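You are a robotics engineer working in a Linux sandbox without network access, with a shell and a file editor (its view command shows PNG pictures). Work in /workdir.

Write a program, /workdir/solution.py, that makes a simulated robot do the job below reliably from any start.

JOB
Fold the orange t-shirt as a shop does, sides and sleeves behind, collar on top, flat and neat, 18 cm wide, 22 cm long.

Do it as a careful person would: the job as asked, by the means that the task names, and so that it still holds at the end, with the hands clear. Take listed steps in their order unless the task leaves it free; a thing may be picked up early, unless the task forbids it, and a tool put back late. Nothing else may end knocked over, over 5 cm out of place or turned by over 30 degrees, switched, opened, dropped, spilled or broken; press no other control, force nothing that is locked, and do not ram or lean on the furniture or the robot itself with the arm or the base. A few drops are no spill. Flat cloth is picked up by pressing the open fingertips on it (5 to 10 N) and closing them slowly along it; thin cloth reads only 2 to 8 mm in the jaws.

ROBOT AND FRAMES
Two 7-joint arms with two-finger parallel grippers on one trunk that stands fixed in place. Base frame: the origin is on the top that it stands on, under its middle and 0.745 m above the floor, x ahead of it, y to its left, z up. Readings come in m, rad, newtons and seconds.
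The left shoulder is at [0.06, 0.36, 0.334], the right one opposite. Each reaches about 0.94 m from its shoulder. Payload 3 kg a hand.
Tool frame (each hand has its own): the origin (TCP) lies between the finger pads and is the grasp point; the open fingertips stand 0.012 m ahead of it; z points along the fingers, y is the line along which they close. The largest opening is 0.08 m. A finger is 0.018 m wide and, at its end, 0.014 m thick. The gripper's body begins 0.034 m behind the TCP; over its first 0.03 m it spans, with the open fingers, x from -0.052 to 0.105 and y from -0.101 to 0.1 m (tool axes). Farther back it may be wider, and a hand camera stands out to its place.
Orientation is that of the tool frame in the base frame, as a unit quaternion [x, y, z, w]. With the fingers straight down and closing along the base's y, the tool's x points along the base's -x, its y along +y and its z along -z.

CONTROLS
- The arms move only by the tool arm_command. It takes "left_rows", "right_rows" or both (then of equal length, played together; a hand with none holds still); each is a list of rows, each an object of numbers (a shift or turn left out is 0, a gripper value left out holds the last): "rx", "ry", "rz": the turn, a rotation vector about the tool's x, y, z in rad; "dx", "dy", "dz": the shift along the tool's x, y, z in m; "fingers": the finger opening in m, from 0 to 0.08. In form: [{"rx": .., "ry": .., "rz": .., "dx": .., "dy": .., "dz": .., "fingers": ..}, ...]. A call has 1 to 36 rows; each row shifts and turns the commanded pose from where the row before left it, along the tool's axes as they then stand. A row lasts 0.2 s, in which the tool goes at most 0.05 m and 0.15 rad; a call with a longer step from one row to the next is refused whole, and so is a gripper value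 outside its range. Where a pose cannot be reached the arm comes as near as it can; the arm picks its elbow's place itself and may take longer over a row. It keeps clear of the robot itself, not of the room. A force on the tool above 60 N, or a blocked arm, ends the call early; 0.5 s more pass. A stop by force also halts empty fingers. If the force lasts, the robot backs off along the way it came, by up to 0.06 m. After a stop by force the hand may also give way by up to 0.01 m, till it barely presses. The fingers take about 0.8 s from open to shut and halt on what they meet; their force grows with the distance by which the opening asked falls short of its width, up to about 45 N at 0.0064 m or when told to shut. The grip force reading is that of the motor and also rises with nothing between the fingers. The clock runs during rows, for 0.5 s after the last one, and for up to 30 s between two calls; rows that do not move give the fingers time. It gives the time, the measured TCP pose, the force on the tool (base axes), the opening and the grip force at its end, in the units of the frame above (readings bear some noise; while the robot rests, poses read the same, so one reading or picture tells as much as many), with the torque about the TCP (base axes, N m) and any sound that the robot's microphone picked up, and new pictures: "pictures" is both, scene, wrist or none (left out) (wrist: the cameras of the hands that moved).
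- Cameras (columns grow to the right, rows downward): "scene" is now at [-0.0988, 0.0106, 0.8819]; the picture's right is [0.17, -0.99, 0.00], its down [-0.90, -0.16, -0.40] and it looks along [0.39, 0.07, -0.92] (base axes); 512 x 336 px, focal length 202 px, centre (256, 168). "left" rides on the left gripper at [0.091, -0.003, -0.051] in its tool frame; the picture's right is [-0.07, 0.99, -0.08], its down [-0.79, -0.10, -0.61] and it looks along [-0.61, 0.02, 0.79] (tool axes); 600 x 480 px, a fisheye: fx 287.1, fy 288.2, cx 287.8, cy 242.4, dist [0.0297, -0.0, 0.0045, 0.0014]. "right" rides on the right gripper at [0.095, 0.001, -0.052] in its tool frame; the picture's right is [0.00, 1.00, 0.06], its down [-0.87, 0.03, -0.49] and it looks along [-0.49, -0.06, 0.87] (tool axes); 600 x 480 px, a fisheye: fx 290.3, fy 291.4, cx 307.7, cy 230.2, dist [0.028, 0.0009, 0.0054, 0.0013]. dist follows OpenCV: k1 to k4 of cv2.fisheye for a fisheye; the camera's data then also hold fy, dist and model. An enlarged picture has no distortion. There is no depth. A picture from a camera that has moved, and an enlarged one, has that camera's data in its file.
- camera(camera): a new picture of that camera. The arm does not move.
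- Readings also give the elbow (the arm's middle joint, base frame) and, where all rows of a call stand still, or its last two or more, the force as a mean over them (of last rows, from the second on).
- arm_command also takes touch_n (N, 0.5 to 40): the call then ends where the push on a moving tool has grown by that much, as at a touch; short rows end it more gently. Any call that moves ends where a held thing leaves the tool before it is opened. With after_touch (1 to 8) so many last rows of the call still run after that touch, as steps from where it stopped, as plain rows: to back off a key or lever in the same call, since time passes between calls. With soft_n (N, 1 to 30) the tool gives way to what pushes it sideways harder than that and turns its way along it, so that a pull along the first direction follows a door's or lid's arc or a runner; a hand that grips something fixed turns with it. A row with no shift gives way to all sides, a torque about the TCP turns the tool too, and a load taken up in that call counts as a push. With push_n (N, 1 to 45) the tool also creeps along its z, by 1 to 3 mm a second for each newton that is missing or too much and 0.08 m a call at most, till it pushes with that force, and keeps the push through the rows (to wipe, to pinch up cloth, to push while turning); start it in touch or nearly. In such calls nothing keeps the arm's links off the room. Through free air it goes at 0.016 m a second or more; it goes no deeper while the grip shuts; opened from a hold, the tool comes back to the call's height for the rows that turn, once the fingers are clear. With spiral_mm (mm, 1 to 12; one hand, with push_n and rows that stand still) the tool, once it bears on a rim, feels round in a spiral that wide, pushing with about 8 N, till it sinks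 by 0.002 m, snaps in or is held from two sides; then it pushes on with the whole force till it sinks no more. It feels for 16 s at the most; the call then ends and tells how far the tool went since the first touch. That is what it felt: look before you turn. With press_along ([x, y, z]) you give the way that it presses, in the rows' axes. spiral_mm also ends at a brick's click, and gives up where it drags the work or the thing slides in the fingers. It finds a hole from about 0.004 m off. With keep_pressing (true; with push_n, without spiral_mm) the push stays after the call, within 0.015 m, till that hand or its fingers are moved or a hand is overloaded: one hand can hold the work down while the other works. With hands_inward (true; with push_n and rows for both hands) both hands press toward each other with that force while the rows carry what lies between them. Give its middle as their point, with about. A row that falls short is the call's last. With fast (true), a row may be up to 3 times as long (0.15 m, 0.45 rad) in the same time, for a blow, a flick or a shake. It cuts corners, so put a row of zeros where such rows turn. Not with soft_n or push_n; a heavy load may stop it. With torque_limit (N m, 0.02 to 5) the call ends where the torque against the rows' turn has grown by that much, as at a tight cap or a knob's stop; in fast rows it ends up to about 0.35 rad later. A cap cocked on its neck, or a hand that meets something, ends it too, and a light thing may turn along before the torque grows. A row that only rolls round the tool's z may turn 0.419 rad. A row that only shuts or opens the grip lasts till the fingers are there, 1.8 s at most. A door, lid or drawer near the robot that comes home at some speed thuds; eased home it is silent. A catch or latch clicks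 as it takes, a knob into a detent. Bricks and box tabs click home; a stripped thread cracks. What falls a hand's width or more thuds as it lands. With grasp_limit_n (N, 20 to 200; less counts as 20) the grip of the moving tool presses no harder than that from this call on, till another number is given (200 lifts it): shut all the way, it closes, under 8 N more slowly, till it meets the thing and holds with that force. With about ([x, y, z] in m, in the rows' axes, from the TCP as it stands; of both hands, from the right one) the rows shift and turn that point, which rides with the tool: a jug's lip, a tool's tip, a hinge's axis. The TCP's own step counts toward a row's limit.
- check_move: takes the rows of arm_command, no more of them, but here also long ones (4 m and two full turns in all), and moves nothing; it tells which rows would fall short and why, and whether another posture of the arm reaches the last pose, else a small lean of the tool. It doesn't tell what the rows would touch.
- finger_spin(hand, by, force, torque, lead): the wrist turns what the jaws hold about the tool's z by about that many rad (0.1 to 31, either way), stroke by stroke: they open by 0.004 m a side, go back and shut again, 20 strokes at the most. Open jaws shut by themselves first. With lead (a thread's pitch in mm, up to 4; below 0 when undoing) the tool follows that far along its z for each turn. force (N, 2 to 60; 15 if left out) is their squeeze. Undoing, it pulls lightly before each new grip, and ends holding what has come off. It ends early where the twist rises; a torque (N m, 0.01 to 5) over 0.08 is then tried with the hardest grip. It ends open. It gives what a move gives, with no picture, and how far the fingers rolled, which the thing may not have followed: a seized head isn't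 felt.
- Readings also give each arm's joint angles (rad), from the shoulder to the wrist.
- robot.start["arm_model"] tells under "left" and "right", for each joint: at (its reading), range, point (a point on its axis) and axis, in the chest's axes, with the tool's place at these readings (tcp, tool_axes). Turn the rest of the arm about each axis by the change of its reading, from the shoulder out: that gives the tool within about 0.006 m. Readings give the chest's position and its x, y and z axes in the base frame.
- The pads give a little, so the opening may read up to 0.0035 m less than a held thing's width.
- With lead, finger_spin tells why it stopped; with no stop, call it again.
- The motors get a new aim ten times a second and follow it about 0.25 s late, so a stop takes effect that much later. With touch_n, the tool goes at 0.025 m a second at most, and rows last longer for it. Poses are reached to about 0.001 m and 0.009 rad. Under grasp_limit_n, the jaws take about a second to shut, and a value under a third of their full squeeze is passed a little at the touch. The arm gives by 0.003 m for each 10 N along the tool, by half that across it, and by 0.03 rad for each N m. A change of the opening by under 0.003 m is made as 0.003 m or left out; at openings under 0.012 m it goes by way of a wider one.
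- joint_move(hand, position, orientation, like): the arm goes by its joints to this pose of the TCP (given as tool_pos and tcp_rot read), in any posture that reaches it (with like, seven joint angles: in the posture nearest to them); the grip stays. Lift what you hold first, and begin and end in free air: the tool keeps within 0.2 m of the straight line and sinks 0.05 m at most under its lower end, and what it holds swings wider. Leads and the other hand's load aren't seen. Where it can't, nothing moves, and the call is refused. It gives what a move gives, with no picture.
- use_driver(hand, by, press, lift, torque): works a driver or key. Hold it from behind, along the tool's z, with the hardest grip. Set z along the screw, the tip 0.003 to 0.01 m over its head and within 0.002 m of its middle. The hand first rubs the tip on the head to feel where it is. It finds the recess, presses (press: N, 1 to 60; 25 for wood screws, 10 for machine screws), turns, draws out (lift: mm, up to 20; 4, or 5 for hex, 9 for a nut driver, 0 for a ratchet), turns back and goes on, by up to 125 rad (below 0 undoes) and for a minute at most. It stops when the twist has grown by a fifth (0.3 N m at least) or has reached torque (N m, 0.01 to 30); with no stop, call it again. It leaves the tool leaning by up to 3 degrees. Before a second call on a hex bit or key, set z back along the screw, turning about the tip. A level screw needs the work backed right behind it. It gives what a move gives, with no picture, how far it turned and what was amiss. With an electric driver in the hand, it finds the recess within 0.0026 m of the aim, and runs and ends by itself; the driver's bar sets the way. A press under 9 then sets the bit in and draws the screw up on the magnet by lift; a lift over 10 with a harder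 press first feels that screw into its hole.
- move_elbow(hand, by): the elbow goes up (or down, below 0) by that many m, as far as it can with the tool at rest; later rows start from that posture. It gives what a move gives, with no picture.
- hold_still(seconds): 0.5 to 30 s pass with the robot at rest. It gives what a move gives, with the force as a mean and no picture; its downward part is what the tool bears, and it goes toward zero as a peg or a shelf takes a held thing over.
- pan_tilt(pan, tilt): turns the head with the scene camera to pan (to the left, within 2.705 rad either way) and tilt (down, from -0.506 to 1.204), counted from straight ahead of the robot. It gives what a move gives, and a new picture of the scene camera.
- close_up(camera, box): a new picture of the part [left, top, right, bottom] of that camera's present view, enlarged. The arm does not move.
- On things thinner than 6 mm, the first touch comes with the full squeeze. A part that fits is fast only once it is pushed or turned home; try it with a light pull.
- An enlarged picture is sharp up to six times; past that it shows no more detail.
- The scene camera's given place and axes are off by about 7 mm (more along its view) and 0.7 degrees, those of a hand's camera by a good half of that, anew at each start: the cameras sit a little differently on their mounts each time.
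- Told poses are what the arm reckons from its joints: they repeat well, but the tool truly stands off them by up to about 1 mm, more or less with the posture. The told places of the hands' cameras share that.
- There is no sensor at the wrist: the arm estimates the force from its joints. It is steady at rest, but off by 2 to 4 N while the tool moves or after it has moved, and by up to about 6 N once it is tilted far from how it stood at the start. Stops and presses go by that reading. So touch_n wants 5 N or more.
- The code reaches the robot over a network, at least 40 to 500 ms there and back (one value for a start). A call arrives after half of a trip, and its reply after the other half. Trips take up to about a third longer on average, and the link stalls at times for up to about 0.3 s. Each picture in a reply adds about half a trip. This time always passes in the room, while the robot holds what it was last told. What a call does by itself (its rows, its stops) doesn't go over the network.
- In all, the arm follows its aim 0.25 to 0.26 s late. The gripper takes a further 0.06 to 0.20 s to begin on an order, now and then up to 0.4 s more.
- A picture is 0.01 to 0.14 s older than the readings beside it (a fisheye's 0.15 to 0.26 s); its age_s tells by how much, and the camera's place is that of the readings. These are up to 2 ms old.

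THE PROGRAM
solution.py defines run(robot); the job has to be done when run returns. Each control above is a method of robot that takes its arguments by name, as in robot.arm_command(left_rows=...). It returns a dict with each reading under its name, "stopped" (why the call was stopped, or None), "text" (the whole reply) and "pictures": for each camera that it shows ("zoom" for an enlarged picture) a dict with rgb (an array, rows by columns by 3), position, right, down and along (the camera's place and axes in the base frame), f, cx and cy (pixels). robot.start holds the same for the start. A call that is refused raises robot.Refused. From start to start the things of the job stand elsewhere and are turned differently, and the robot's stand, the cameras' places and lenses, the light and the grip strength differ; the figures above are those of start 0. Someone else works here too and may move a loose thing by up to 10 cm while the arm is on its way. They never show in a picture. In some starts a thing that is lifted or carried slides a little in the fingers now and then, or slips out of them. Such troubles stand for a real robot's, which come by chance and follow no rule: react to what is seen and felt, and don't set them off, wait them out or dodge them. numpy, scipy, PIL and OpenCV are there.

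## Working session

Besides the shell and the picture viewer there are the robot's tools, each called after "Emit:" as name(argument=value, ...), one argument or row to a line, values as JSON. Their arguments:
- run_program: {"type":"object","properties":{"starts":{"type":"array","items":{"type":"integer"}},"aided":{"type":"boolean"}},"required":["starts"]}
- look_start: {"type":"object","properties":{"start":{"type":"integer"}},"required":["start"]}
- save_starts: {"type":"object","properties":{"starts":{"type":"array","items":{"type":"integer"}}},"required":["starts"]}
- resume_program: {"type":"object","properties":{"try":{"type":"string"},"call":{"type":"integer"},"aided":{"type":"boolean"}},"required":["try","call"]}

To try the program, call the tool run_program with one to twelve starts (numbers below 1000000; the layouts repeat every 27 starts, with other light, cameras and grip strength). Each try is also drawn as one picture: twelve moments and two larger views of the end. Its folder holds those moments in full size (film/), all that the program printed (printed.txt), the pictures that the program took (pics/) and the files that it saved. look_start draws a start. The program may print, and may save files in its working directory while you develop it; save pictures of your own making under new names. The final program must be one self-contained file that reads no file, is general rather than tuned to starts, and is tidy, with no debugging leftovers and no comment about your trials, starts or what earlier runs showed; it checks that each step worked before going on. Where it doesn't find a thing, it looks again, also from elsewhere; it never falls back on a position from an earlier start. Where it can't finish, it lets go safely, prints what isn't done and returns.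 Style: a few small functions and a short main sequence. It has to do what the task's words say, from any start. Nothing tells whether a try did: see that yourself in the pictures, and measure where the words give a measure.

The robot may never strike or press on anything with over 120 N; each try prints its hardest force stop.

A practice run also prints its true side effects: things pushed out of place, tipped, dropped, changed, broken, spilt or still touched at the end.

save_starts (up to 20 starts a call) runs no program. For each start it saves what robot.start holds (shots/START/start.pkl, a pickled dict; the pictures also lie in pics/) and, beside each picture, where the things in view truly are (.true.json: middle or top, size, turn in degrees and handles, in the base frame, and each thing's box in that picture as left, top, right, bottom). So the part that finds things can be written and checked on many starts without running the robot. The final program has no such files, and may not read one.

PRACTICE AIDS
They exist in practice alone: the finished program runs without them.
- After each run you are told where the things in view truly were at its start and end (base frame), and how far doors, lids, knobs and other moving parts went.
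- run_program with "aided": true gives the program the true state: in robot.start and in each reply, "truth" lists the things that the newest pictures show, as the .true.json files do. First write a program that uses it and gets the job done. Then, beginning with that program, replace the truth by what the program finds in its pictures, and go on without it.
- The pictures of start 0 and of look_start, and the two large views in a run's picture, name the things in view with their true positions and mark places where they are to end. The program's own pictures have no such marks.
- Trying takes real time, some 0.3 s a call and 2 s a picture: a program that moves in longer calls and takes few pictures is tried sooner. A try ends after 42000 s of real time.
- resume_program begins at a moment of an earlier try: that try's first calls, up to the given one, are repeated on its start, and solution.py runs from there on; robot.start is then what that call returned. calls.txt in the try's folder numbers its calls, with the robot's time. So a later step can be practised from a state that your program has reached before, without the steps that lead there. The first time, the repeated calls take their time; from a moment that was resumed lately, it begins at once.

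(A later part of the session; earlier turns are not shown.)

```bash
cd /workdir && cat dev/main.py
```

```text
"""Fold an orange t-shirt that lies open and face up, the way a shop does.

The shirt is never turned over. Both hands pinch it on a fold line, lift it till it hangs, and lay it
down so that the hanging ends land underneath: first the lower half, then the sides and sleeves.
Lengths are in metres. A hand pose is (x, y, z, yaw, pitch, roll), counted from fingers straight down.
"""
from collections import namedtuple
from contextlib import suppress

import cv2
import numpy as np
from scipy.ndimage import binary_fill_holes
from scipy.optimize import least_squares
from scipy.spatial import cKDTree
from scipy.spatial.transform import Rotation
from scipy.stats import siegelslopes

WIDTH, LENGTH, TOLERANCE = 0.18, 0.22, 0.02

# Half of a t-shirt's cut as (distance from the hem, distance from the middle); its scale is fitted.
CUT = np.array([(0.0, 0.0), (0.0, 0.166), (0.262, 0.166), (0.247, 0.205), (0.341, 0.264),
                (0.396, 0.169), (0.439, 0.064), (0.449, 0.056), (0.437, 0.034), (0.436, 0.0)])
WAIST, WAIST_GRIP, SIDE_GRIP = 0.228, 0.14, -0.078

# Ways of the hands as (distance from the spot where the shirt is laid, height above the table).
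HALF_HANG = [(0.0, 0.255)]
HALF_DOWN = [(0.0, 0.214), (-0.057, 0.193), (-0.123, 0.14), (-0.222, 0.03)]
SIDES_HANG = [(-0.03, 0.385), (-0.10, 0.375)]
SIDES_OUT = [(-0.10, 0.32), (0.115, 0.147), (0.135, 0.14)]
SIDES_OVER = [(0.092, 0.17)]
SIDES_DOWN = [(0.003, 0.079), (-0.03, 0.056), (-0.052, 0.037)]

HANDS = ("left", "right")
FINGERS_DOWN = Rotation.from_quat([0, 1, 0, 0])
PARKED = {"left": [0.36, 0.36, 0.36, -np.pi / 2, 0, 0], "right": [0.33, -0.27, 0.36, np.pi / 2, 0, 0]}
ELBOW_OUT = [-0.7, 0.8, 1.45, 2.1, -0.75, 1.25, -2.05]  # leaves room beside the left arm for the right
LEFT_SHOULDER, LEAST_REACH, HAND_ROOM = np.array([0.06, 0.36]), 0.295, 0.135
OPENING, HOVER, PINCH_HEIGHT = 0.065, 0.12, 0.016
ANY_CLOTH, ONE_LAYER, TWO_LAYERS = 0.0012, 0.0022, 0.005  # least readings of the shut jaws
ATTEMPTS = [(7, 0.014), (9, 0.018), (10, 0.022)]  # press of a pinch in N, and how far the cloth may have moved
FINGER_ROW = 300  # a hand's own fingers show below this row of its pictures
MOUNT_SPREAD = [0.004, 0.004, 0.008, 0.007, 0.007, 0.007]

Shirt = namedtuple("Shirt", "frame scale mount")


class Unfinished(Exception):
    """A step has failed; the message tells how."""


class Frame:
    """A place and heading on the table, with coordinates (along, left, up)."""

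    def __init__(self, origin, angle):
        self.origin, self.angle = np.array(origin), angle
        self.axes = Rotation.from_euler("z", angle).as_matrix().T

    def at(self, along, left=0.0, up=0.0):
        return self.origin + np.array([along, left, up]) @ self.axes

    def local(self, points):
        return (points - self.origin) @ self.axes.T

    def pose(self, along, left, up, turn=0.0, lean=0.0):
        """A hand pose; lean tips the top of the hand ahead."""
        return np.r_[self.at(along, left, up), self.angle + turn, lean * self.axes[0, :2] * [1, -1]]


# ---------------------------------------------------------------- moving

def attitude(pose):
    return Rotation.from_euler("zyx", pose[3:]) * FINGERS_DOWN


def row_between(start, end):
    to_tool = attitude(start).inv()
    change = np.r_[to_tool.apply(end[:3] - start[:3]), (to_tool * attitude(end)).as_rotvec()]
    return dict(zip(("dx", "dy", "dz", "rx", "ry", "rz"), change.tolist()))


def paced(ways, step):
    """Cut the hands' ways into rows that keep time with each other, and start and end gently."""
    legs = np.diff(ways, axis=1)
    rows = np.maximum(np.linalg.norm(legs[..., :3], axis=2) / step, np.abs(legs[..., 3:]).sum(axis=2) / 0.14)
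    marks = np.r_[0, np.cumsum(rows.max(axis=0) + 1e-6)]
    pace = np.convolve(np.ones(int(np.ceil(marks[-1]))), np.ones(4))
    times = np.r_[0, np.cumsum(pace)] / pace.sum() * marks[-1]
    return [np.column_stack([np.interp(times, marks, values) for values in way.T]) for way in ways]


class Arms:
    """Both hands, with their commanded poses and the latest readings."""

    def __init__(self, robot):
        self.robot, self.reading = robot, robot.start
        self.pose = {hand: np.zeros(6) for hand in HANDS}
        self.follow(HANDS, 0.0)

    def follow(self, hands, slack):
        """Take over the measured pose where it has left the commanded one."""
        for hand in hands:
            angles = (Rotation.from_quat(self.reading[hand + "_tcp_rot"]) * FINGERS_DOWN).as_euler("zyx")
            shift = self.reading[hand + "_tool_pos"] - self.pose[hand][:3]
            turn = (angles - self.pose[hand][3:] + np.pi) % (2 * np.pi) - np.pi
            self.pose[hand] = self.pose[hand] + np.r_[shift * (np.linalg.norm(shift) > slack),
                                                      turn * (np.linalg.norm(turn) > 0.025)]

    def note(self, reading, hands, in_touch=False):
        """Keep the readings of a move, which may end early only where it is meant to touch."""
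        self.reading = reading
        self.follow(hands, 0.0 if in_touch else 0.003)
        if reading["stopped"] and not in_touch:
            raise Unfinished(f"a move was stopped ({reading['stopped']})")
        if "out of reach" in reading["text"]:
            raise Unfinished("a place is out of reach")

    def command(self, rows, **options):
        reading = self.robot.arm_command(**{hand + "_rows": rows[hand] for hand in rows}, **options)
        self.note(reading, rows, "touch_n" in options or "push_n" in options)

    def move(self, ways, step=0.045, fingers=None, **options):
        """Take each named hand to a pose, or through a list of poses."""
        paths = dict(zip(ways, paced([np.vstack([self.pose[hand], ways[hand]]) for hand in ways], step)))
        grip = {} if fingers is None else {"fingers": fingers}
        for first in range(0, max(map(len, paths.values())) - 1, 36):
            rows = {}
            for hand, path in paths.items():
                part = path[first:first + 37]
                rows[hand] = [{**row_between(*pair), **grip} for pair in zip(part, part[1:])]
                self.pose[hand] = part[-1]
            self.command(rows, **options)
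            if self.reading["stopped"]:
                break

    def swing(self, hand, pose, posture):
        """Take a hand to a pose by its joints, in the arm posture nearest to the given one."""
        reading = self.robot.joint_move(hand=hand, position=pose[:3].tolist(),
                                        orientation=attitude(pose).as_quat().tolist(), like=posture)
        self.pose[hand] = pose
        self.note(reading, [hand])

    def to_height(self, hands, z, **options):
        self.move({hand: np.r_[self.pose[hand][:2], z, self.pose[hand][3:]] for hand in hands}, **options)

    def touch(self, hand):
        self.to_height([hand], self.pose[hand][2] - 0.07, step=0.004, touch_n=6)
        if not self.reading["stopped"]:
            raise Unfinished("the fingers did not meet the cloth")

    def jaws(self, widths, **options):
        self.command(dict.fromkeys(HANDS, [{"fingers": float(width)} for width in widths]), **options)

    def holding(self, thickness=ANY_CLOTH):
        return tuple(hand for hand in HANDS if thickness < self.reading[hand + "_gripper_width"] < 0.02)

    def picture(self):
        self.command({"left": [{}]}, pictures="wrist")
        return self.reading["pictures"]["left"]

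    def park(self):
        self.to_height(HANDS, 0.3, fingers=OPENING)
        for hand in reversed(HANDS):
            self.move({hand: PARKED[hand]})


# ---------------------------------------------------------------- seeing

def on_table(picture, pixels, z, mount=np.zeros(6)):
    """Where the pixels' rays meet the level z. mount corrects the camera's told place and axes."""
    xy = (pixels - [picture["cx"], picture["cy"]]) / [picture["f"], picture.get("fy", picture["f"])]
    ahead = np.ones(len(xy))
    if picture.get("model") == "fisheye":
        angle = radius = np.linalg.norm(xy, axis=1) + 1e-9
        for _ in range(6):
            angle = radius / np.polyval([*picture["dist"][::-1], 1], angle ** 2)
        ahead = radius / np.tan(angle)
    axes = np.array([picture["right"], picture["down"], picture["along"]])
    place = picture["position"] + mount[:3] @ axes
    rays = np.c_[xy, ahead] @ Rotation.from_rotvec(mount[3:]).as_matrix().T @ axes
    return place + rays * (z - place[2]) / np.minimum(rays[:, 2:], -1e-3)


def cloth_mask(picture):
    """The orange patch of a picture that has the most colour in it, its print included."""
    red, _, blue = cv2.split(cv2.GaussianBlur(picture["rgb"].astype(np.float32), (0, 0), 0.8))
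    orange = ((red - blue) / (red + blue + 20) > 0.2).astype(np.uint8)
    orange = cv2.morphologyEx(orange, cv2.MORPH_OPEN, np.ones((3, 3)))
    patches = cv2.connectedComponents(orange)[1]
    best = np.bincount(patches.ravel(), (orange * (red - blue) ** 2).ravel()).argmax()
    return binary_fill_holes(orange * (patches == best)).astype(np.uint8)


def cloth_edge(picture):
    """Pixels on the cloth's rim, without those where only the view ends."""
    border = cv2.morphologyEx(cloth_mask(picture), cv2.MORPH_GRADIENT, np.ones((3, 3)))
    pixels = np.argwhere(border)[::5, ::-1]
    return pixels[np.linalg.norm(pixels - [picture["cx"], picture["cy"]], axis=1) < 1.05 * picture["f"]]


def outline(shirt):
    """Points all round the open shirt."""
    side = np.vstack([np.linspace(a, b, int(np.linalg.norm(b - a) / 0.0004)) for a, b in zip(CUT, CUT[1:])])
    return shirt.frame.origin + shirt.scale * np.vstack([side, side * [1, -1]]) @ shirt.frame.axes[:2]


def gaps(points, line):
    """How far each point lies from the nearest point of a line, seen from above."""
    return cKDTree(line[:, :2]).query(points[:, :2])[0]


def fit_shirt(pictures):
    """Fit the open shirt and the hand camera's mounting error together; None if they don't fit."""
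    views = [(picture, cloth_edge(picture)) for picture in pictures]
    if min(len(edge) for _, edge in views) < 50:
        return None
    middle = on_table(*views[0], 0.0).mean(axis=0)
    guess = np.r_[middle[0] - 0.25, middle[1], 0.0, 0.0, 1.0, np.zeros(6)]
    spread = np.r_[0.1, 0.1, 0.01, 0.4, 0.03, MOUNT_SPREAD]

    def shirt(values):
        return Shirt(Frame(values[:3], values[3]), values[4], values[5:])

    def errors(values):
        return gaps(np.vstack([on_table(*view, values[2], values[5:]) for view in views]), outline(shirt(values)))

    def misfit(values, reach):
        return np.r_[np.sin(np.arctan(errors(values) / reach)), 0.5 * (values - guess) / spread]

    best = guess
    for reach in (0.15, 0.03, 0.006):
        best = least_squares(misfit, best, x_scale=spread, max_nfev=20, args=(reach,)).x
    return shirt(best) if np.percentile(errors(best), 80) < 0.012 else None


def waist(shirt):
    """A frame on the line at which the open shirt is folded in half."""
    return Frame(shirt.frame.at(WAIST * shirt.scale), shirt.frame.angle)


def table_features(picture, shirt, contrast):
    """Points of the table's level at which the picture shows an edge other than the shirt's."""
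    light = np.log(cv2.GaussianBlur(picture["rgb"].astype(np.float32), (0, 0), 1.0) + 10)
    steps = cv2.morphologyEx(light, cv2.MORPH_GRADIENT, np.ones((5, 5))).max(axis=2)
    steps[cv2.dilate(cloth_mask(picture), np.ones((13, 13))) > 0] = 0
    return on_table(picture, np.argwhere(steps > contrast)[:, ::-1], shirt.frame.origin[2], shirt.mount)


def find_wall(picture, shirt):
    """A frame on the table's far edge that faces the wall behind it."""
    points = table_features(picture, shirt, 0.5)
    chest = shirt.frame.at(0.35)
    points = points[points[:, 0] > chest[0]]
    lanes = chest[1] + np.linspace(-0.18, 0.18, 19)
    ends = [points[np.abs(points[:, 1] - y) < 0.005, 0].min(initial=1.0) for y in lanes]
    slope, x = siegelslopes(ends, lanes)
    return Frame([x, 0.0, chest[2]], -np.arctan(slope))


def find_corner(picture, shirt, wall):
    """The far right corner of the free table, between the wall and the things beside the shirt."""
    points = table_features(picture, shirt, 0.28)
    clutter = wall.local(points[(points[:, 0] > 0.22) & (points[:, 1] < waist(shirt).origin[1])])
    return Frame(wall.at(0.0, clutter[clutter[:, 0] < -0.04, 1].max(initial=-1.0)), wall.angle)


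def glimpse(arms):
    """The rough middle of the shirt by the head camera, which looks around if need be."""
    for pan in (None, 0.0, 0.7, -0.7):
        if pan is None:
            reply = arms.robot.camera(camera="scene")
        else:
            arms.move({"left": PARKED["left"]})
            reply = arms.robot.pan_tilt(pan=pan, tilt=1.1)
        picture = reply["pictures"]["scene"]
        points = on_table(picture, np.argwhere(cloth_mask(picture))[:, ::-1], 0.0)
        points = points[(points[:, 0] > 0) & (np.linalg.norm(points, axis=1) < 0.85)]
        if len(points) > 400:
            return Frame(points.mean(axis=0), 0.0)
    raise Unfinished("no orange shirt is in sight")


def survey(arms):
    """Find the open shirt and the free part of the table, from three views of the left hand's camera."""
    for _ in range(3):
        middle, pictures = glimpse(arms), []
        for along, up, turn in ((0.055, 0.37, -np.pi), (-0.06, 0.37, 0.0), (0.08, 0.26, 0.0)):
            arms.move({"left": middle.pose(along, 0.0, up, turn)}, fingers=OPENING)
            pictures.append(arms.picture())
        shirt = fit_shirt(pictures)
        if shirt:
            return shirt, find_corner(pictures[1], shirt, find_wall(pictures[2], shirt))
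        arms.move({"left": PARKED["left"]})
    raise Unfinished("it does not lie open and flat")


def rim(arms, shirt, last_row=np.inf):
    """The cloth's rim on the table, as the left hand's camera now sees it."""
    picture = arms.picture()
    edge = cloth_edge(picture)
    return on_table(picture, edge[edge[:, 1] < last_row], shirt.frame.origin[2] + 0.006, shirt.mount)


def lies_still(arms, shirt, earlier_rim, slack):
    """Whether the cloth under the hovering hands is still where it was seen."""
    points = rim(arms, shirt, FINGER_ROW)
    return len(points) > 50 and np.percentile(gaps(points, earlier_rim), 80) < slack


def near_edge(points, rough):
    """A frame on the middle of the rim's straight edge toward the robot."""
    turn = np.radians(cv2.minAreaRect(points[:, :2].astype(np.float32))[2]) - rough.angle
    frame = Frame(rough.origin, rough.angle + (turn + np.pi / 4) % (np.pi / 2) - np.pi / 4)
    for _ in range(2):
        along, left, _ = frame.local(points).T
        edge = along < along.min() + 0.02
        slope, offset = siegelslopes(along[edge], left[edge])
        middle = (left[edge].min() + left[edge].max()) / 2
        frame = Frame(frame.at(offset + slope * middle, middle), frame.angle - np.arctan(slope))
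    return frame


def find_fold(arms, shirt, place):
    """Look down on the folded shirt: a frame on the middle of its waist fold, and its rim."""
    for _ in range(3):
        arms.move({"left": place.pose(0.03, 0.0, 0.33, lean=0.2)})
        points = rim(arms, shirt)
        if len(points) > 50 and np.linalg.norm(points.mean(axis=0) - place.origin) < 0.06:
            return near_edge(points, place), points
        arms.move({"left": PARKED["left"]})
        place = Frame(glimpse(arms).at(0.0, up=place.origin[2]), place.angle)
    raise Unfinished("it was lost from sight")


# ---------------------------------------------------------------- folding

def waist_grips(frame, way, lean=0.0):
    """Poses with the hands side by side on the waist; they lean ahead as they come back toward the robot."""
    return {hand: [frame.pose(along, side * WAIST_GRIP, up, -side * np.pi / 2, -lean * along / LENGTH)
                   for along, up in way] for hand, side in zip(HANDS, (1, -1))}


def side_grips(frame, way):
    """Poses with the left hand at the shoulder and the right at the waist fold, leaning apart."""
    return {"left": [frame.pose(LENGTH / 2 - 0.04, left, up, -np.pi, 0.15) for left, up in way],
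            "right": [frame.pose(0.016 - LENGTH / 2, left, up, 0.0, -0.15) for left, up in way]}


def free_spot(arms, corner, wish, room, turn=0.0):
    """The place nearest the wish that has this room ahead and to the right, at the level that the hands feel."""
    along, left, _ = corner.local(np.r_[wish, 0.0])
    level = np.mean([arms.pose[hand][2] for hand in HANDS]) - PINCH_HEIGHT
    return Frame(np.r_[corner.at(min(along, -room[0]), max(left, room[1]))[:2], level], corner.angle + turn)


def shift_needed(shirt, corner):
    """How far the open shirt must go ahead and to the left so that both hands can take it."""
    left = max(0.0, HAND_ROOM - corner.local(waist(shirt).at(0.0, -WAIST_GRIP))[1])
    x, y = waist(shirt).at(0.0, WAIST_GRIP + left)[:2] - LEFT_SHOULDER
    shift = np.array([np.sqrt(max(0.0, LEAST_REACH ** 2 - y ** 2)) - x, left])
    return np.where(shift > 0, shift + 0.015, 0.0)


def slide(arms, shirt, shift):
    """Draw the open shirt along the table under the spread fingertips."""
    track = Frame(waist(shirt).at(0.012), np.arctan2(shift[1], shift[0]))
    turn = -np.pi if track.angle > np.pi / 4 else 0.0
    arms.move({"left": [track.pose(0.1, 0.0, up, turn) for up in (0.15, 0.04)]}, fingers=0.08)
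    arms.touch("left")
    arms.move({"left": arms.pose["left"] + np.r_[shift, 0, 0, 0, 0]}, step=0.008, push_n=6)
    arms.park()


def make_room(arms):
    """Find the open shirt, and slide it until both hands have room to take it."""
    for _ in range(4):
        shirt, corner = survey(arms)
        shift = shift_needed(shirt, corner)
        if not shift.any():
            return shirt, corner
        slide(arms, shirt, shift)
    raise Unfinished("it could not be slid to a free place")


def pinch(arms, force, thickness):
    """Gather the cloth under the hovering hands into their jaws; spread it again unless both have enough."""
    arms.to_height(HANDS, arms.pose["left"][2] - HOVER + 0.045)
    for hand in HANDS:
        arms.touch(hand)
    widths = np.linspace(OPENING, 0.014, 7)
    arms.jaws([*widths, 0.0], push_n=force)
    if arms.reading["stopped"]:
        arms.jaws([0.0], push_n=force)
    if arms.holding(thickness) == HANDS:
        return True
    arms.jaws(widths[::-1], push_n=force)
    return False


def carry(arms, grips):
    arms.move(grips, step=0.021)
    if arms.holding() != HANDS:
        raise Unfinished("it slipped out of the fingers")


def release(arms, away):
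    """Open the jaws and draw them off the fold, toward its outside."""
    arms.jaws([0.028, 0.028])
    arms.move({hand: arms.pose[hand] + np.r_[0.01 * away[:2], 0.05, 0, 0, 0] for hand in HANDS}, step=0.02)
    arms.park()


def take_waist(arms):
    """Pinch the open shirt near both ends of its waist line."""
    for force, slack in ATTEMPTS:
        shirt, corner = make_room(arms)
        for hand, above in waist_grips(waist(shirt), [(0.0, 2 * HOVER)]).items():
            arms.move({hand: above})
        arms.move(waist_grips(waist(shirt), [(0.0, HOVER)]))
        if lies_still(arms, shirt, outline(shirt), slack) and pinch(arms, force, ONE_LAYER):
            return shirt, corner
        arms.park()
    raise Unfinished("it could not be picked up")


def fold_in_half(arms, shirt, corner):
    """Lay the held shirt down with its lower half underneath."""
    spot = free_spot(arms, corner, wish=(0.60, 0.07), room=(0.115, WAIST_GRIP + HAND_ROOM + 0.01))
    reach = np.linalg.norm(spot.at(-LENGTH, WAIST_GRIP)[:2] - LEFT_SHOULDER)
    lean = np.interp(reach - LEAST_REACH, (-0.03, 0.03), (0.3, 0.0))
    carry(arms, waist_grips(waist(shirt), [(0.055, 0.13)]))
    for way in (HALF_HANG, HALF_DOWN):
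        carry(arms, waist_grips(spot, way, lean))
    release(arms, -spot.axes[0])
    return Frame(spot.at(-0.13), spot.angle)


def take_side(arms, shirt, place):
    """Pinch both layers of the halved shirt at the ends of its right fold line."""
    for force, slack in ATTEMPTS:
        fold, points = find_fold(arms, shirt, place)
        if abs(fold.local(points)[:, 0].max() - LENGTH) > 2 * TOLERANCE:
            raise Unfinished("its lower half does not lie behind the chest, and its sides are still open")
        place = Frame(fold.at(LENGTH / 2), fold.angle)
        above = side_grips(place, [(SIDE_GRIP, 2 * HOVER)])
        arms.swing("left", above["left"][0], ELBOW_OUT)
        arms.move({"right": above["right"]})
        arms.move(side_grips(place, [(SIDE_GRIP, HOVER)]))
        if lies_still(arms, shirt, points, slack) and pinch(arms, force, TWO_LAYERS):
            return place
        arms.park()
    raise Unfinished("it could not be picked up again, so its sides are still open")


def fold_sides(arms, place, corner):
    """Lay the held shirt down with both sides and sleeves underneath, turned so that the arms have room."""
    spot = free_spot(arms, corner, wish=(0.46, 0.07), room=(0.23, 0.24), turn=0.5)
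    carry(arms, side_grips(place, [(SIDE_GRIP, 0.08), (-0.02, 0.3)]))
    for way in (SIDES_HANG, SIDES_OUT, SIDES_OVER, SIDES_DOWN):
        carry(arms, side_grips(spot, way))
    release(arms, -spot.axes[1])
    return spot


def check_size(arms, shirt, place, tolerance):
    """Measure the folded shirt, and give the frame on its waist fold."""
    fold, points = find_fold(arms, shirt, place)
    length, width, _ = np.ptp(fold.local(points), axis=0)
    print(f"The folded shirt is {100 * width:.1f} cm wide and {100 * length:.1f} cm long.")
    if max(abs(width - WIDTH), abs(length - LENGTH)) > tolerance:
        raise Unfinished("it does not have the size asked for")
    return fold


def pat_flat(arms, fold):
    """Press both ends of the thick waist fold down with the spread fingertips."""
    for left in (0.026, -0.026):
        arms.move({"left": [fold.pose(0.015, left, up) for up in (0.075, 0.055)]}, fingers=0.08)
        arms.touch("left")
        arms.move({"left": fold.pose(0.015, left, 0.075)}, step=0.02)


def let_go(arms):
    """Put down what is still held, open the hands and lift them clear."""
    with suppress(Unfinished, arms.robot.Refused):
        if arms.holding():
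            arms.to_height(arms.holding(), 0.06, step=0.005, touch_n=10)
    for hand in HANDS:
        with suppress(Unfinished, arms.robot.Refused):
            arms.command({hand: [{"fingers": OPENING}]})
    with suppress(Unfinished, arms.robot.Refused):
        arms.park()


def run(robot):
    arms = Arms(robot)
    try:
        arms.move({"right": PARKED["right"]}, fingers=OPENING)
        shirt, corner = take_waist(arms)
        place = fold_in_half(arms, shirt, corner)
        place = take_side(arms, shirt, place)
        place = fold_sides(arms, place, corner)
        pat_flat(arms, check_size(arms, shirt, place, 2 * TOLERANCE))
        check_size(arms, shirt, place, TOLERANCE)
        arms.park()
    except (Unfinished, robot.Refused) as problem:
        let_go(arms)
        print(f"The shirt is not folded as asked: {problem}.")
```

```bash
cd /workdir && cat dev/wrap.py dev/v2.py; ls runs; diff <(cat dev/main.py dev/wrap.py dev/v2.py) solution.py && echo same
```

```text
# ======== dev wrapper
import time as _time, json as _json, os as _os
_run = run
def _log(*a):
    with open('log.txt', 'a') as f: print(*a, file=f)
def _shirt(r): return next((t for t in (r.get('truth') or []) if 'shirt' in t['name']), None)
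class _Spy:
    def __init__(s, robot):
        s._r = robot; s.start = robot.start; s.Refused = robot.Refused; s.n = 0; s.t0 = _time.time(); s.last = robot.start; s.sh = _shirt(robot.start)
    def __getattr__(s, name):
        def call(**kw):
            import inspect
            tag = '/'.join(f.function for f in inspect.stack()[1:7] if f.function not in ('command', 'jaws', 'move', 'inner', 'run', '<module>', 'main'))
            r = getattr(s._r, name)(**kw); s.n += 1
            if 'left_tool_pos' in r:
                s.last = r
                _log('#%d %s t=%.1f real=%.0f %s' % (s.n, tag, r['time'], _time.time() - s.t0, 'touch' if 'as much as was asked' in (r['stopped'] or '') else r['stopped'] or ''),
                     ' | '.join('%s %s F%s w%.4f' % (h[0], np.round(r[h + '_tool_pos'], 4).tolist(), r[h + '_force'], r[h + '_gripper_width']) for h in HANDS))
                open('joints.txt', 'a').write('#%d %s %s %s %s\n' % (s.n, r['left_joint angles'], r['right_joint angles'], r['left_elbow'], r['right_elbow']))
                for line in r['text'].split('\n'):
                    if not line.startswith(('time', 'left_', 'right_', 'chest', 'head', 'pictures', 'stops so')) and 'joints allow' not in line and 'stopped' not in line: _log('     !', line[:250])
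            sh = _shirt(r)
            if sh:
                if not s.sh or np.abs(np.array(sh['own_corners']) - s.sh['own_corners']).max() > 0.0015 or abs(sh['top_z'] - s.sh['top_z']) > 0.0015:
                    _log('     own', sh['own_corners'], 'neck', sh['neck'], 'top', sh['top_z'], 'corners', sh['corners'])
                s.sh = sh
                open('truth.jsonl', 'a').write(_json.dumps(dict(n=s.n, tag=tag, **sh)) + '\n')
            return r
        return call
def _hook(name, after):
    f = globals()[name]
    def inner(*a, **k):
        out = f(*a, **k); after(out, *a); return out
    globals()[name] = inner
def _true(sh):
    c = np.array(sh['own_corners']); d = c[3] - c[2] + c[0] - c[1]
    return Frame((c[0] + c[1]) / 2, np.arctan2(d[1], d[0]) - np.pi / 2)
def _surveyed(out, arms):
    shirt, corner = out
    _log('SURVEY', np.round(waist(shirt).origin, 4), 'ang %.1f scale %.3f' % (np.degrees(shirt.frame.angle), shirt.scale), 'mount', np.round(shirt.mount, 4).tolist(), 'corner', np.round(corner.origin[:2], 3), '%.1f' % np.degrees(corner.angle), 'shift', np.round(shift_needed(shirt, corner), 3))
    import pickle; pickle.dump((shirt.frame.origin, shirt.frame.angle, shirt.scale, shirt.mount), open('shirt.pkl', 'wb'))
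    if arms.robot.sh:
        T = _true(arms.robot.sh)
        _log('   ERR', np.round(1000 * T.local(waist(shirt).origin), 1), '%.2f' % np.degrees(shirt.frame.angle - T.angle))
_state = {}
def _measured(out, arms, *a):
    _log('MEASURE', np.round(out[0].origin, 3), 'ang %.1f' % np.degrees(out[0].angle), 'lo', np.round(1000 * out[0].local(out[1]).min(0)[:2]), 'hi', np.round(1000 * out[0].local(out[1]).max(0)[:2]), 'rel', np.round(1000 * a[1].local(out[0].origin)[:2]), '%.1f' % np.degrees(out[0].angle - a[1].angle))
    sh = arms.robot.sh
    if sh:
        L = lambda p: np.round(1000 * out[0].local(np.array(p))).astype(int).tolist()
        _log('   LOCAL own', L(sh['own_corners']), 'neck', L(sh['neck']), 'corners', L(sh['corners']), 'top %.0f' % (1000 * (sh['top_z'] - out[0].origin[2])))
    k = _state['k'] = _state.get('k', 0) + 1
    cv2.imwrite('measure%d.png' % k, arms.reading['pictures']['left']['rgb'][..., ::-1])
_hook('rim', lambda out, *a: _state.update(rim=out))
_hook('lies_still', lambda out, arms, shirt, ref, slack: _log('STILL', out, len(_state['rim']), np.round(1000 * np.percentile(cKDTree(ref[:, :2]).query(_state['rim'][:, :2])[0], (50, 75, 85, 95)), 1)))
_hook('free_spot', lambda out, *a: _log('SPOT', np.round(out.origin, 4), 'ang %.1f' % np.degrees(out.angle)))
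_hook('fold_in_half', lambda out, arms, *a: _zoom(arms.robot, 'mid.png'))
_hook('survey', _surveyed); _hook('find_fold', _measured)
def _zoom(spy, name):
    pic = spy.camera(camera='scene')['pictures']['scene']; px = np.argwhere(cloth_mask(pic))[:, ::-1]
    c = (px.min(0) + px.max(0)) // 2; h = max(32, int((px.max(0) - px.min(0)).max() // 2 + 6))
    cv2.imwrite(name, spy.close_up(camera='scene', box=np.clip([*(c - h), *(c + h)], 0, [512, 336, 512, 336]).astype(int).tolist())['pictures']['zoom']['rgb'][..., ::-1])
def run(robot):
    spy = _Spy(robot); _log('CWD', _os.getcwd())
    if '_variant' in globals(): _variant(robot)
    _run(spy)
    _zoom(spy, 'final.png')

def _once(name, when, replace):
    f = globals()[name]; n = [0]
    def inner(*a):
        n[0] += 1
        if n[0] == when: _log('INJECT', name); return f(*replace(*a))
        return f(*a)
    globals()[name] = inner
def _variant(robot):
    s = int(_os.getcwd().split('start')[-1]) % 27
    if s in (7, 21): _log('VARIANT pinch1'); _once('pinch', 1, lambda arms, force, t: (arms, force, 0.019))
    elif s in (11, 23, 13): _log('VARIANT pinch2'); _once('pinch', 2, lambda arms, force, t: (arms, force, 0.019))
    elif s == 5: _log('VARIANT still'); [_once('lies_still', k, lambda arms, shirt, ref, slack: (arms, shirt, ref + [0, 0.03, 0], slack)) for k in (1, 3)]
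002_start1
004_start11
005_start11
006_start11
007_start11
008_start11
009_start11
010_start11
011_start11
012_start11
013_start29
013_start33
013_start35
013_start38
013_start45
013_start53
014_start29
014_start33
014_start35
014_start39
014_start42
014_start45
014_start51
014_start53
015_start0
015_start11
015_start12
015_start15
015_start18
015_start2
015_start20
015_start24
015_start26
015_start6
015_start8
015_start9
016_start4
017_start13
017_start17
017_start19
017_start20
017_start21
017_start22
017_start23
017_start25
017_start4
017_start5
017_start7
017_start9
018_start0
018_start1
018_start10
018_start12
018_start13
018_start16
018_start18
018_start2
018_start25
018_start26
018_start6
018_start8
019_start1
019_start10
019_start11
019_start12
019_start14
019_start15
019_start17
019_start18
019_start26
019_start3
019_start5
019_start6
020_start5
021_start2700
021_start2892
021_start3082
021_start3274
021_start3465
021_start3658
021_start3853
021_start4043
021_start4233
021_start4423
021_start4613
021_start4803
same
```

Emit:
run_program(
  starts=[8107,8310,8489,8690,8869,9050,9236,9429,9630,9827,9998,10195],
  aided=true,
)

```text
start 8107: the program ran to its end; ended at 247 s after 80 calls; force stops 0; side effects: none; picture: runs/022_start8107/film.png
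truly, at the start (base frame, m): orange t-shirt middle [0.425, 0.107, -0.007], its own corners (two of the hem, then the upper outer ends) [[0.23, 0.315, -0.007], [0.165, -0.011, -0.007], [0.487, -0.163, -0.006], [0.586, 0.332, -0.006]], the middle of its top edge [0.623, 0.067, -0.007], 100% lying open; waybill printer middle [0.424, -0.276, 0.046], turned -91.0 degrees; orange plug middle [0.278, -0.218, -0.004], turned 18.0 degrees; desk scanner middle [0.376, -0.446, 0.074], turned -84.0 degrees
truly, at the end (base frame, m): orange t-shirt middle [0.443, 0.053, 0.003], its own corners (two of the hem, then the upper outer ends) [[0.534, 0.085, -0.008], [0.539, 0.096, -0.002], [0.433, 0.106, 0.0], [0.493, 0.002, -0.008]], the middle of its top edge [0.542, 0.1, 0.002], 24% lying open; waybill printer middle [0.424, -0.276, 0.046], turned -91.0 degrees; desk scanner middle [0.376, -0.446, 0.074], turned -84.0 degrees; orange plug middle [0.278, -0.218, -0.004], turned 18.0 degrees; white plug middle [0.179, -0.337, -0.004], turned 50.0 degrees
The folded shirt is 16.7 cm wide and 22.8 cm long.
The folded shirt is 16.6 cm wide and 22.5 cm long.

start 8310: the program ran to its end; ended at 221 s after 80 calls; force stops 0; side effects: none; picture: runs/022_start8310/film.png
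truly, at the start (base frame, m): orange t-shirt middle [0.46, 0.161, -0.006], its own corners (two of the hem, then the upper outer ends) [[0.244, 0.347, -0.006], [0.215, 0.015, -0.006], [0.553, -0.1, -0.005], [0.596, 0.403, -0.005]], the middle of its top edge [0.662, 0.144, -0.006], 100% lying open; waybill printer middle [0.413, -0.268, 0.048], turned -97.0 degrees; orange plug middle [0.293, -0.161, -0.002], turned 27.0 degrees
truly, at the end (base frame, m): orange t-shirt middle [0.446, 0.085, 0.004], its own corners (two of the hem, then the upper outer ends) [[0.539, 0.106, -0.007], [0.554, 0.122, -0.003], [0.434, 0.124, 0.001], [0.491, 0.037, -0.007]], the middle of its top edge [0.55, 0.122, 0.005], 26% lying open; waybill printer middle [0.413, -0.268, 0.048], turned -97.0 degrees; desk scanner middle [0.396, -0.407, 0.075], turned -97.0 degrees; orange plug middle [0.293, -0.161, -0.002], turned 27.0 degrees; white plug middle [0.122, -0.248, -0.002], turned 47.0 degrees; black plug middle [0.187, -0.45, -0.001], turned -7.0 degrees
The folded shirt is 17.4 cm wide and 23.0 cm long.
The folded shirt is 17.5 cm wide and 22.8 cm long.

start 8489: the program ran to its end; ended at 211 s after 75 calls; force stops 0; side effects: none; picture: runs/022_start8489/film.png
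truly, at the start (base frame, m): orange t-shirt middle [0.447, 0.099, 0.0], its own corners (two of the hem, then the upper outer ends) [[0.202, 0.246, 0.0], [0.229, -0.086, 0.0], [0.581, -0.144, 0.001], [0.54, 0.359, 0.001]], the middle of its top edge [0.649, 0.115, 0.0], 100% lying open; waybill printer middle [0.412, -0.294, 0.053], turned -94.0 degrees; orange plug middle [0.312, -0.243, 0.003], turned 26.0 degrees; desk scanner middle [0.382, -0.431, 0.081], turned -96.0 degrees
truly, at the end (base frame, m): orange t-shirt middle [0.448, 0.062, 0.009], its own corners (two of the hem, then the upper outer ends) [[0.545, 0.099, -0.001], [0.543, 0.09, 0.005], [0.433, 0.101, 0.006], [0.495, 0.024, -0.001]], the middle of its top edge [0.55, 0.094, 0.014], 27% lying open; waybill printer middle [0.412, -0.294, 0.053], turned -94.0 degrees; desk scanner middle [0.382, -0.431, 0.081], turned -96.0 degrees; orange plug middle [0.312, -0.243, 0.003], turned 26.0 degrees; white plug middle [0.124, -0.284, 0.003], turned -29.0 degrees; black plug middle [0.196, -0.488, 0.004], turned -4.0 degrees
The folded shirt is 18.3 cm wide and 23.0 cm long.
The folded shirt is 18.7 cm wide and 23.0 cm long.

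start 8690: the program ran to its end; ended at 194 s after 75 calls; force stops 0; side effects: none; picture: runs/022_start8690/film.png
truly, at the start (base frame, m): orange t-shirt middle [0.455, 0.189, -0.002], its own corners (two of the hem, then the upper outer ends) [[0.218, 0.348, -0.003], [0.229, 0.015, -0.002], [0.578, -0.06, -0.002], [0.561, 0.444, -0.002]], the middle of its top edge [0.658, 0.195, -0.003], 100% lying open; waybill printer middle [0.438, -0.214, 0.051], turned -106.0 degrees; orange plug middle [0.339, -0.198, 0.001], turned -43.0 degrees
truly, at the end (base frame, m): orange t-shirt middle [0.444, 0.111, 0.007], its own corners (two of the hem, then the upper outer ends) [[0.534, 0.165, -0.003], [0.545, 0.159, -0.003], [0.423, 0.16, 0.004], [0.496, 0.073, -0.003]], the middle of its top edge [0.541, 0.159, 0.013], 26% lying open; waybill printer middle [0.438, -0.214, 0.051], turned -106.0 degrees; desk scanner middle [0.465, -0.368, 0.079], turned -99.0 degrees; orange plug middle [0.339, -0.198, 0.001], turned -43.0 degrees; white plug middle [0.235, -0.297, 0.001], turned 37.0 degrees; black plug middle [0.284, -0.464, 0.002], turned 3.0 degrees
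The folded shirt is 18.2 cm wide and 22.9 cm long.
The folded shirt is 18.1 cm wide and 23.0 cm long.

start 8869: the program ran to its end; ended at 203 s after 75 calls; force stops 0; side effects: none; picture: runs/022_start8869/film.png
truly, at the start (base frame, m): orange t-shirt middle [0.378, 0.114, -0.004], its own corners (two of the hem, then the upper outer ends) [[0.124, 0.245, -0.005], [0.173, -0.084, -0.004], [0.528, -0.118, -0.004], [0.453, 0.381, -0.004]], the middle of its top edge [0.578, 0.144, -0.005], 100% lying open; waybill printer middle [0.364, -0.288, 0.049], turned -94.0 degrees; orange plug middle [0.265, -0.24, -0.001], turned -35.0 degrees
truly, at the end (base frame, m): orange t-shirt middle [0.409, 0.059, 0.006], its own corners (two of the hem, then the upper outer ends) [[0.499, 0.081, -0.005], [0.516, 0.094, -0.005], [0.407, 0.106, 0.003], [0.422, 0.013, -0.006]], the middle of its top edge [0.499, 0.114, 0.009], 26% lying open; waybill printer middle [0.364, -0.288, 0.049], turned -94.0 degrees; desk scanner middle [0.347, -0.443, 0.077], turned -87.0 degrees; orange plug middle [0.265, -0.24, -0.001], turned -35.0 degrees; white plug middle [0.143, -0.268, -0.001], turned -29.0 degrees
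The folded shirt is 18.8 cm wide and 22.9 cm long.
The folded shirt is 18.7 cm wide and 22.9 cm long.

start 9050: the program ran to its end; ended at 236 s after 84 calls; force stops 0; side effects: none; picture: runs/022_start9050/film.png
truly, at the start (base frame, m): orange t-shirt middle [0.427, 0.151, -0.006], its own corners (two of the hem, then the upper outer ends) [[0.219, 0.346, -0.007], [0.175, 0.016, -0.006], [0.507, -0.114, -0.006], [0.573, 0.386, -0.006]], the middle of its top edge [0.628, 0.124, -0.007], 100% lying open; waybill printer middle [0.405, -0.219, 0.047], turned -120.0 degrees
truly, at the end (base frame, m): orange t-shirt middle [0.445, 0.1, 0.003], its own corners (two of the hem, then the upper outer ends) [[0.532, 0.143, -0.007], [0.547, 0.138, -0.007], [0.44, 0.157, 0.001], [0.479, 0.057, -0.007]], the middle of its top edge [0.543, 0.151, 0.009], 28% lying open; waybill printer middle [0.405, -0.219, 0.047], turned -120.0 degrees; desk scanner middle [0.443, -0.37, 0.075], turned -84.0 degrees; orange plug middle [0.301, -0.204, -0.003], turned 1.0 degrees; white plug middle [0.238, -0.22, -0.003], turned 24.0 degrees; black plug middle [0.257, -0.449, -0.002], turned 1.0 degrees
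The folded shirt is 19.2 cm wide and 23.1 cm long.
The folded shirt is 19.4 cm wide and 23.3 cm long.

start 9236: the program ran to its end; ended at 226 s after 74 calls; force stops 0; side effects: none; picture: runs/022_start9236/film.png
truly, at the start (base frame, m): orange t-shirt middle [0.293, 0.088, -0.007], its own corners (two of the hem, then the upper outer ends) [[0.058, 0.25, -0.007], [0.064, -0.083, -0.007], [0.411, -0.163, -0.006], [0.403, 0.342, -0.006]], the middle of its top edge [0.496, 0.091, -0.007], 100% lying open; waybill printer middle [0.349, -0.239, 0.047], turned -100.0 degrees
truly, at the end (base frame, m): orange t-shirt middle [0.404, 0.072, 0.004], its own corners (two of the hem, then the upper outer ends) [[0.496, 0.115, -0.008], [0.504, 0.122, -0.002], [0.399, 0.112, -0.001], [0.456, 0.025, -0.008]], the middle of its top edge [0.505, 0.118, 0.006], 25% lying open; waybill printer middle [0.349, -0.239, 0.047], turned -100.0 degrees; desk scanner middle [0.352, -0.39, 0.074], turned -96.0 degrees; orange plug middle [0.247, -0.279, -0.003], turned 8.0 degrees; white plug middle [0.141, -0.224, -0.003], turned -20.0 degrees; black plug middle [0.189, -0.482, -0.002], turned 0.0 degrees
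The folded shirt is 17.5 cm wide and 23.0 cm long.
The folded shirt is 17.8 cm wide and 23.5 cm long.

start 9429: the program ran to its end; ended at 208 s after 74 calls; force stops 0; side effects: none; picture: runs/022_start9429/film.png
truly, at the start (base frame, m): orange t-shirt middle [0.463, 0.179, -0.002], its own corners (two of the hem, then the upper outer ends) [[0.21, 0.311, -0.003], [0.258, -0.019, -0.002], [0.613, -0.054, -0.002], [0.54, 0.446, -0.002]], the middle of its top edge [0.664, 0.209, -0.003], 100% lying open; waybill printer middle [0.462, -0.135, 0.051], turned -52.0 degrees; desk scanner middle [0.497, -0.283, 0.079], turned -63.0 degrees
truly, at the end (base frame, m): orange t-shirt middle [0.431, 0.184, 0.008], its own corners (two of the hem, then the upper outer ends) [[0.525, 0.225, -0.003], [0.526, 0.245, -0.001], [0.414, 0.228, 0.005], [0.485, 0.132, -0.003]], the middle of its top edge [0.52, 0.241, 0.018], 24% lying open; desk scanner middle [0.497, -0.283, 0.079], turned -63.0 degrees; waybill printer middle [0.462, -0.135, 0.051], turned -52.0 degrees; orange plug middle [0.348, -0.169, 0.001], turned 35.0 degrees; black plug middle [0.317, -0.392, 0.002], turned 6.0 degrees; white plug middle [0.256, -0.128, 0.001], turned -40.0 degrees; booking computer middle [0.51, -0.492, 0.028], turned -84.0 degrees
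The folded shirt is 16.6 cm wide and 22.4 cm long.
The folded shirt is 16.9 cm wide and 22.1 cm long.

start 9630: the program ran to its end; ended at 158 s after 61 calls; force stops 0; side effects: none; picture: runs/022_start9630/film.png
truly, at the start (base frame, m): orange t-shirt middle [0.399, 0.251, -0.005], its own corners (two of the hem, then the upper outer ends) [[0.163, 0.412, -0.005], [0.171, 0.079, -0.005], [0.519, 0.001, -0.004], [0.508, 0.506, -0.004]], the middle of its top edge [0.602, 0.255, -0.005], 100% lying open; waybill printer middle [0.404, -0.16, 0.049], turned -98.0 degrees; orange plug middle [0.29, -0.091, -0.001], turned 38.0 degrees; white plug middle [0.242, -0.142, -0.001], turned 3.0 degrees; desk scanner middle [0.47, -0.315, 0.076], turned -84.0 degrees
truly, at the end (base frame, m): orange t-shirt middle [0.435, 0.18, 0.008], its own corners (two of the hem, then the upper outer ends) [[0.534, 0.218, -0.005], [0.533, 0.217, -0.002], [0.412, 0.214, 0.005], [0.437, 0.161, -0.006]], the middle of its top edge [0.514, 0.245, 0.011], 24% lying open; waybill printer middle [0.404, -0.16, 0.049], turned -98.0 degrees; desk scanner middle [0.47, -0.315, 0.076], turned -84.0 degrees; black plug middle [0.275, -0.403, 0.0], turned 6.0 degrees; white plug middle [0.242, -0.142, -0.001], turned 3.0 degrees; orange plug middle [0.29, -0.091, -0.001], turned 38.0 degrees; booking computer middle [0.469, -0.51, 0.025], turned -81.0 degrees
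The folded shirt is 19.5 cm wide and 21.9 cm long.
The folded shirt is 19.1 cm wide and 21.9 cm long.

start 9827: the program ran to its end; ended at 207 s after 74 calls; force stops 0; side effects: none; picture: runs/022_start9827/film.png
truly, at the start (base frame, m): orange t-shirt middle [0.326, 0.078, -0.004], its own corners (two of the hem, then the upper outer ends) [[0.093, 0.242, -0.005], [0.096, -0.091, -0.004], [0.443, -0.174, -0.004], [0.438, 0.331, -0.004]], the middle of its top edge [0.529, 0.079, -0.005], 100% lying open; waybill printer middle [0.324, -0.264, 0.049], turned -98.0 degrees
truly, at the end (base frame, m): orange t-shirt middle [0.393, 0.058, 0.005], its own corners (two of the hem, then the upper outer ends) [[0.481, 0.101, -0.005], [0.496, 0.106, -0.002], [0.371, 0.107, 0.002], [0.444, 0.02, -0.006]], the middle of its top edge [0.497, 0.092, 0.007], 26% lying open; waybill printer middle [0.324, -0.264, 0.049], turned -98.0 degrees; desk scanner middle [0.346, -0.408, 0.076], turned -86.0 degrees; orange plug middle [0.195, -0.201, -0.001], turned -40.0 degrees; white plug middle [0.167, -0.269, -0.001], turned -35.0 degrees; black plug middle [0.177, -0.473, 0.0], turned 0.0 degrees
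The folded shirt is 18.4 cm wide and 23.2 cm long.
The folded shirt is 18.5 cm wide and 23.2 cm long.

start 9998: the program ran to its end; ended at 169 s after 61 calls; force stops 0; side effects: none; picture: runs/022_start9998/film.png
truly, at the start (base frame, m): orange t-shirt middle [0.373, 0.093, -0.002], its own corners (two of the hem, then the upper outer ends) [[0.213, 0.329, -0.003], [0.098, 0.017, -0.002], [0.393, -0.184, -0.002], [0.568, 0.29, -0.002]], the middle of its top edge [0.563, 0.022, -0.003], 100% lying open; waybill printer middle [0.451, -0.281, 0.051], turned -95.0 degrees; orange plug middle [0.339, -0.242, 0.001], turned -13.0 degrees
truly, at the end (base frame, m): orange t-shirt middle [0.445, 0.062, 0.007], its own corners (two of the hem, then the upper outer ends) [[0.539, 0.088, -0.003], [0.561, 0.094, -0.002], [0.449, 0.121, 0.006], [0.472, 0.017, -0.003]], the middle of its top edge [0.544, 0.101, 0.007], 27% lying open; waybill printer middle [0.451, -0.281, 0.051], turned -95.0 degrees; orange plug middle [0.339, -0.242, 0.001], turned -13.0 degrees; white plug middle [0.238, -0.246, 0.001], turned 12.0 degrees; desk scanner middle [0.45, -0.453, 0.079], turned -94.0 degrees; black plug middle [0.242, -0.506, 0.002], turned -4.0 degrees
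The folded shirt is 18.7 cm wide and 22.5 cm long.
The folded shirt is 18.7 cm wide and 22.9 cm long.

start 10195: the program ran to its end; ended at 190 s after 74 calls; force stops 0; side effects: none; picture: runs/022_start10195/film.png
truly, at the start (base frame, m): orange t-shirt middle [0.337, 0.08, 0.001], its own corners (two of the hem, then the upper outer ends) [[0.087, 0.218, 0.001], [0.126, -0.113, 0.001], [0.48, -0.158, 0.002], [0.421, 0.343, 0.002]], the middle of its top edge [0.538, 0.103, 0.001], 100% lying open; waybill printer middle [0.453, -0.264, 0.055], turned -91.0 degrees; desk scanner middle [0.481, -0.41, 0.082], turned -85.0 degrees
truly, at the end (base frame, m): orange t-shirt middle [0.451, 0.06, 0.01], its own corners (two of the hem, then the upper outer ends) [[0.536, 0.112, 0.0], [0.549, 0.116, 0.004], [0.453, 0.118, 0.008], [0.487, 0.014, 0.0]], the middle of its top edge [0.539, 0.122, 0.012], 27% lying open; waybill printer middle [0.453, -0.264, 0.055], turned -91.0 degrees; orange plug middle [0.312, -0.314, 0.005], turned 54.0 degrees; desk scanner middle [0.481, -0.41, 0.082], turned -85.0 degrees; white plug middle [0.227, -0.236, 0.005], turned -9.0 degrees; black plug middle [0.284, -0.494, 0.006], turned 5.0 degrees
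The folded shirt is 19.0 cm wide and 23.0 cm long.
The folded shirt is 19.0 cm wide and 22.9 cm long.
```

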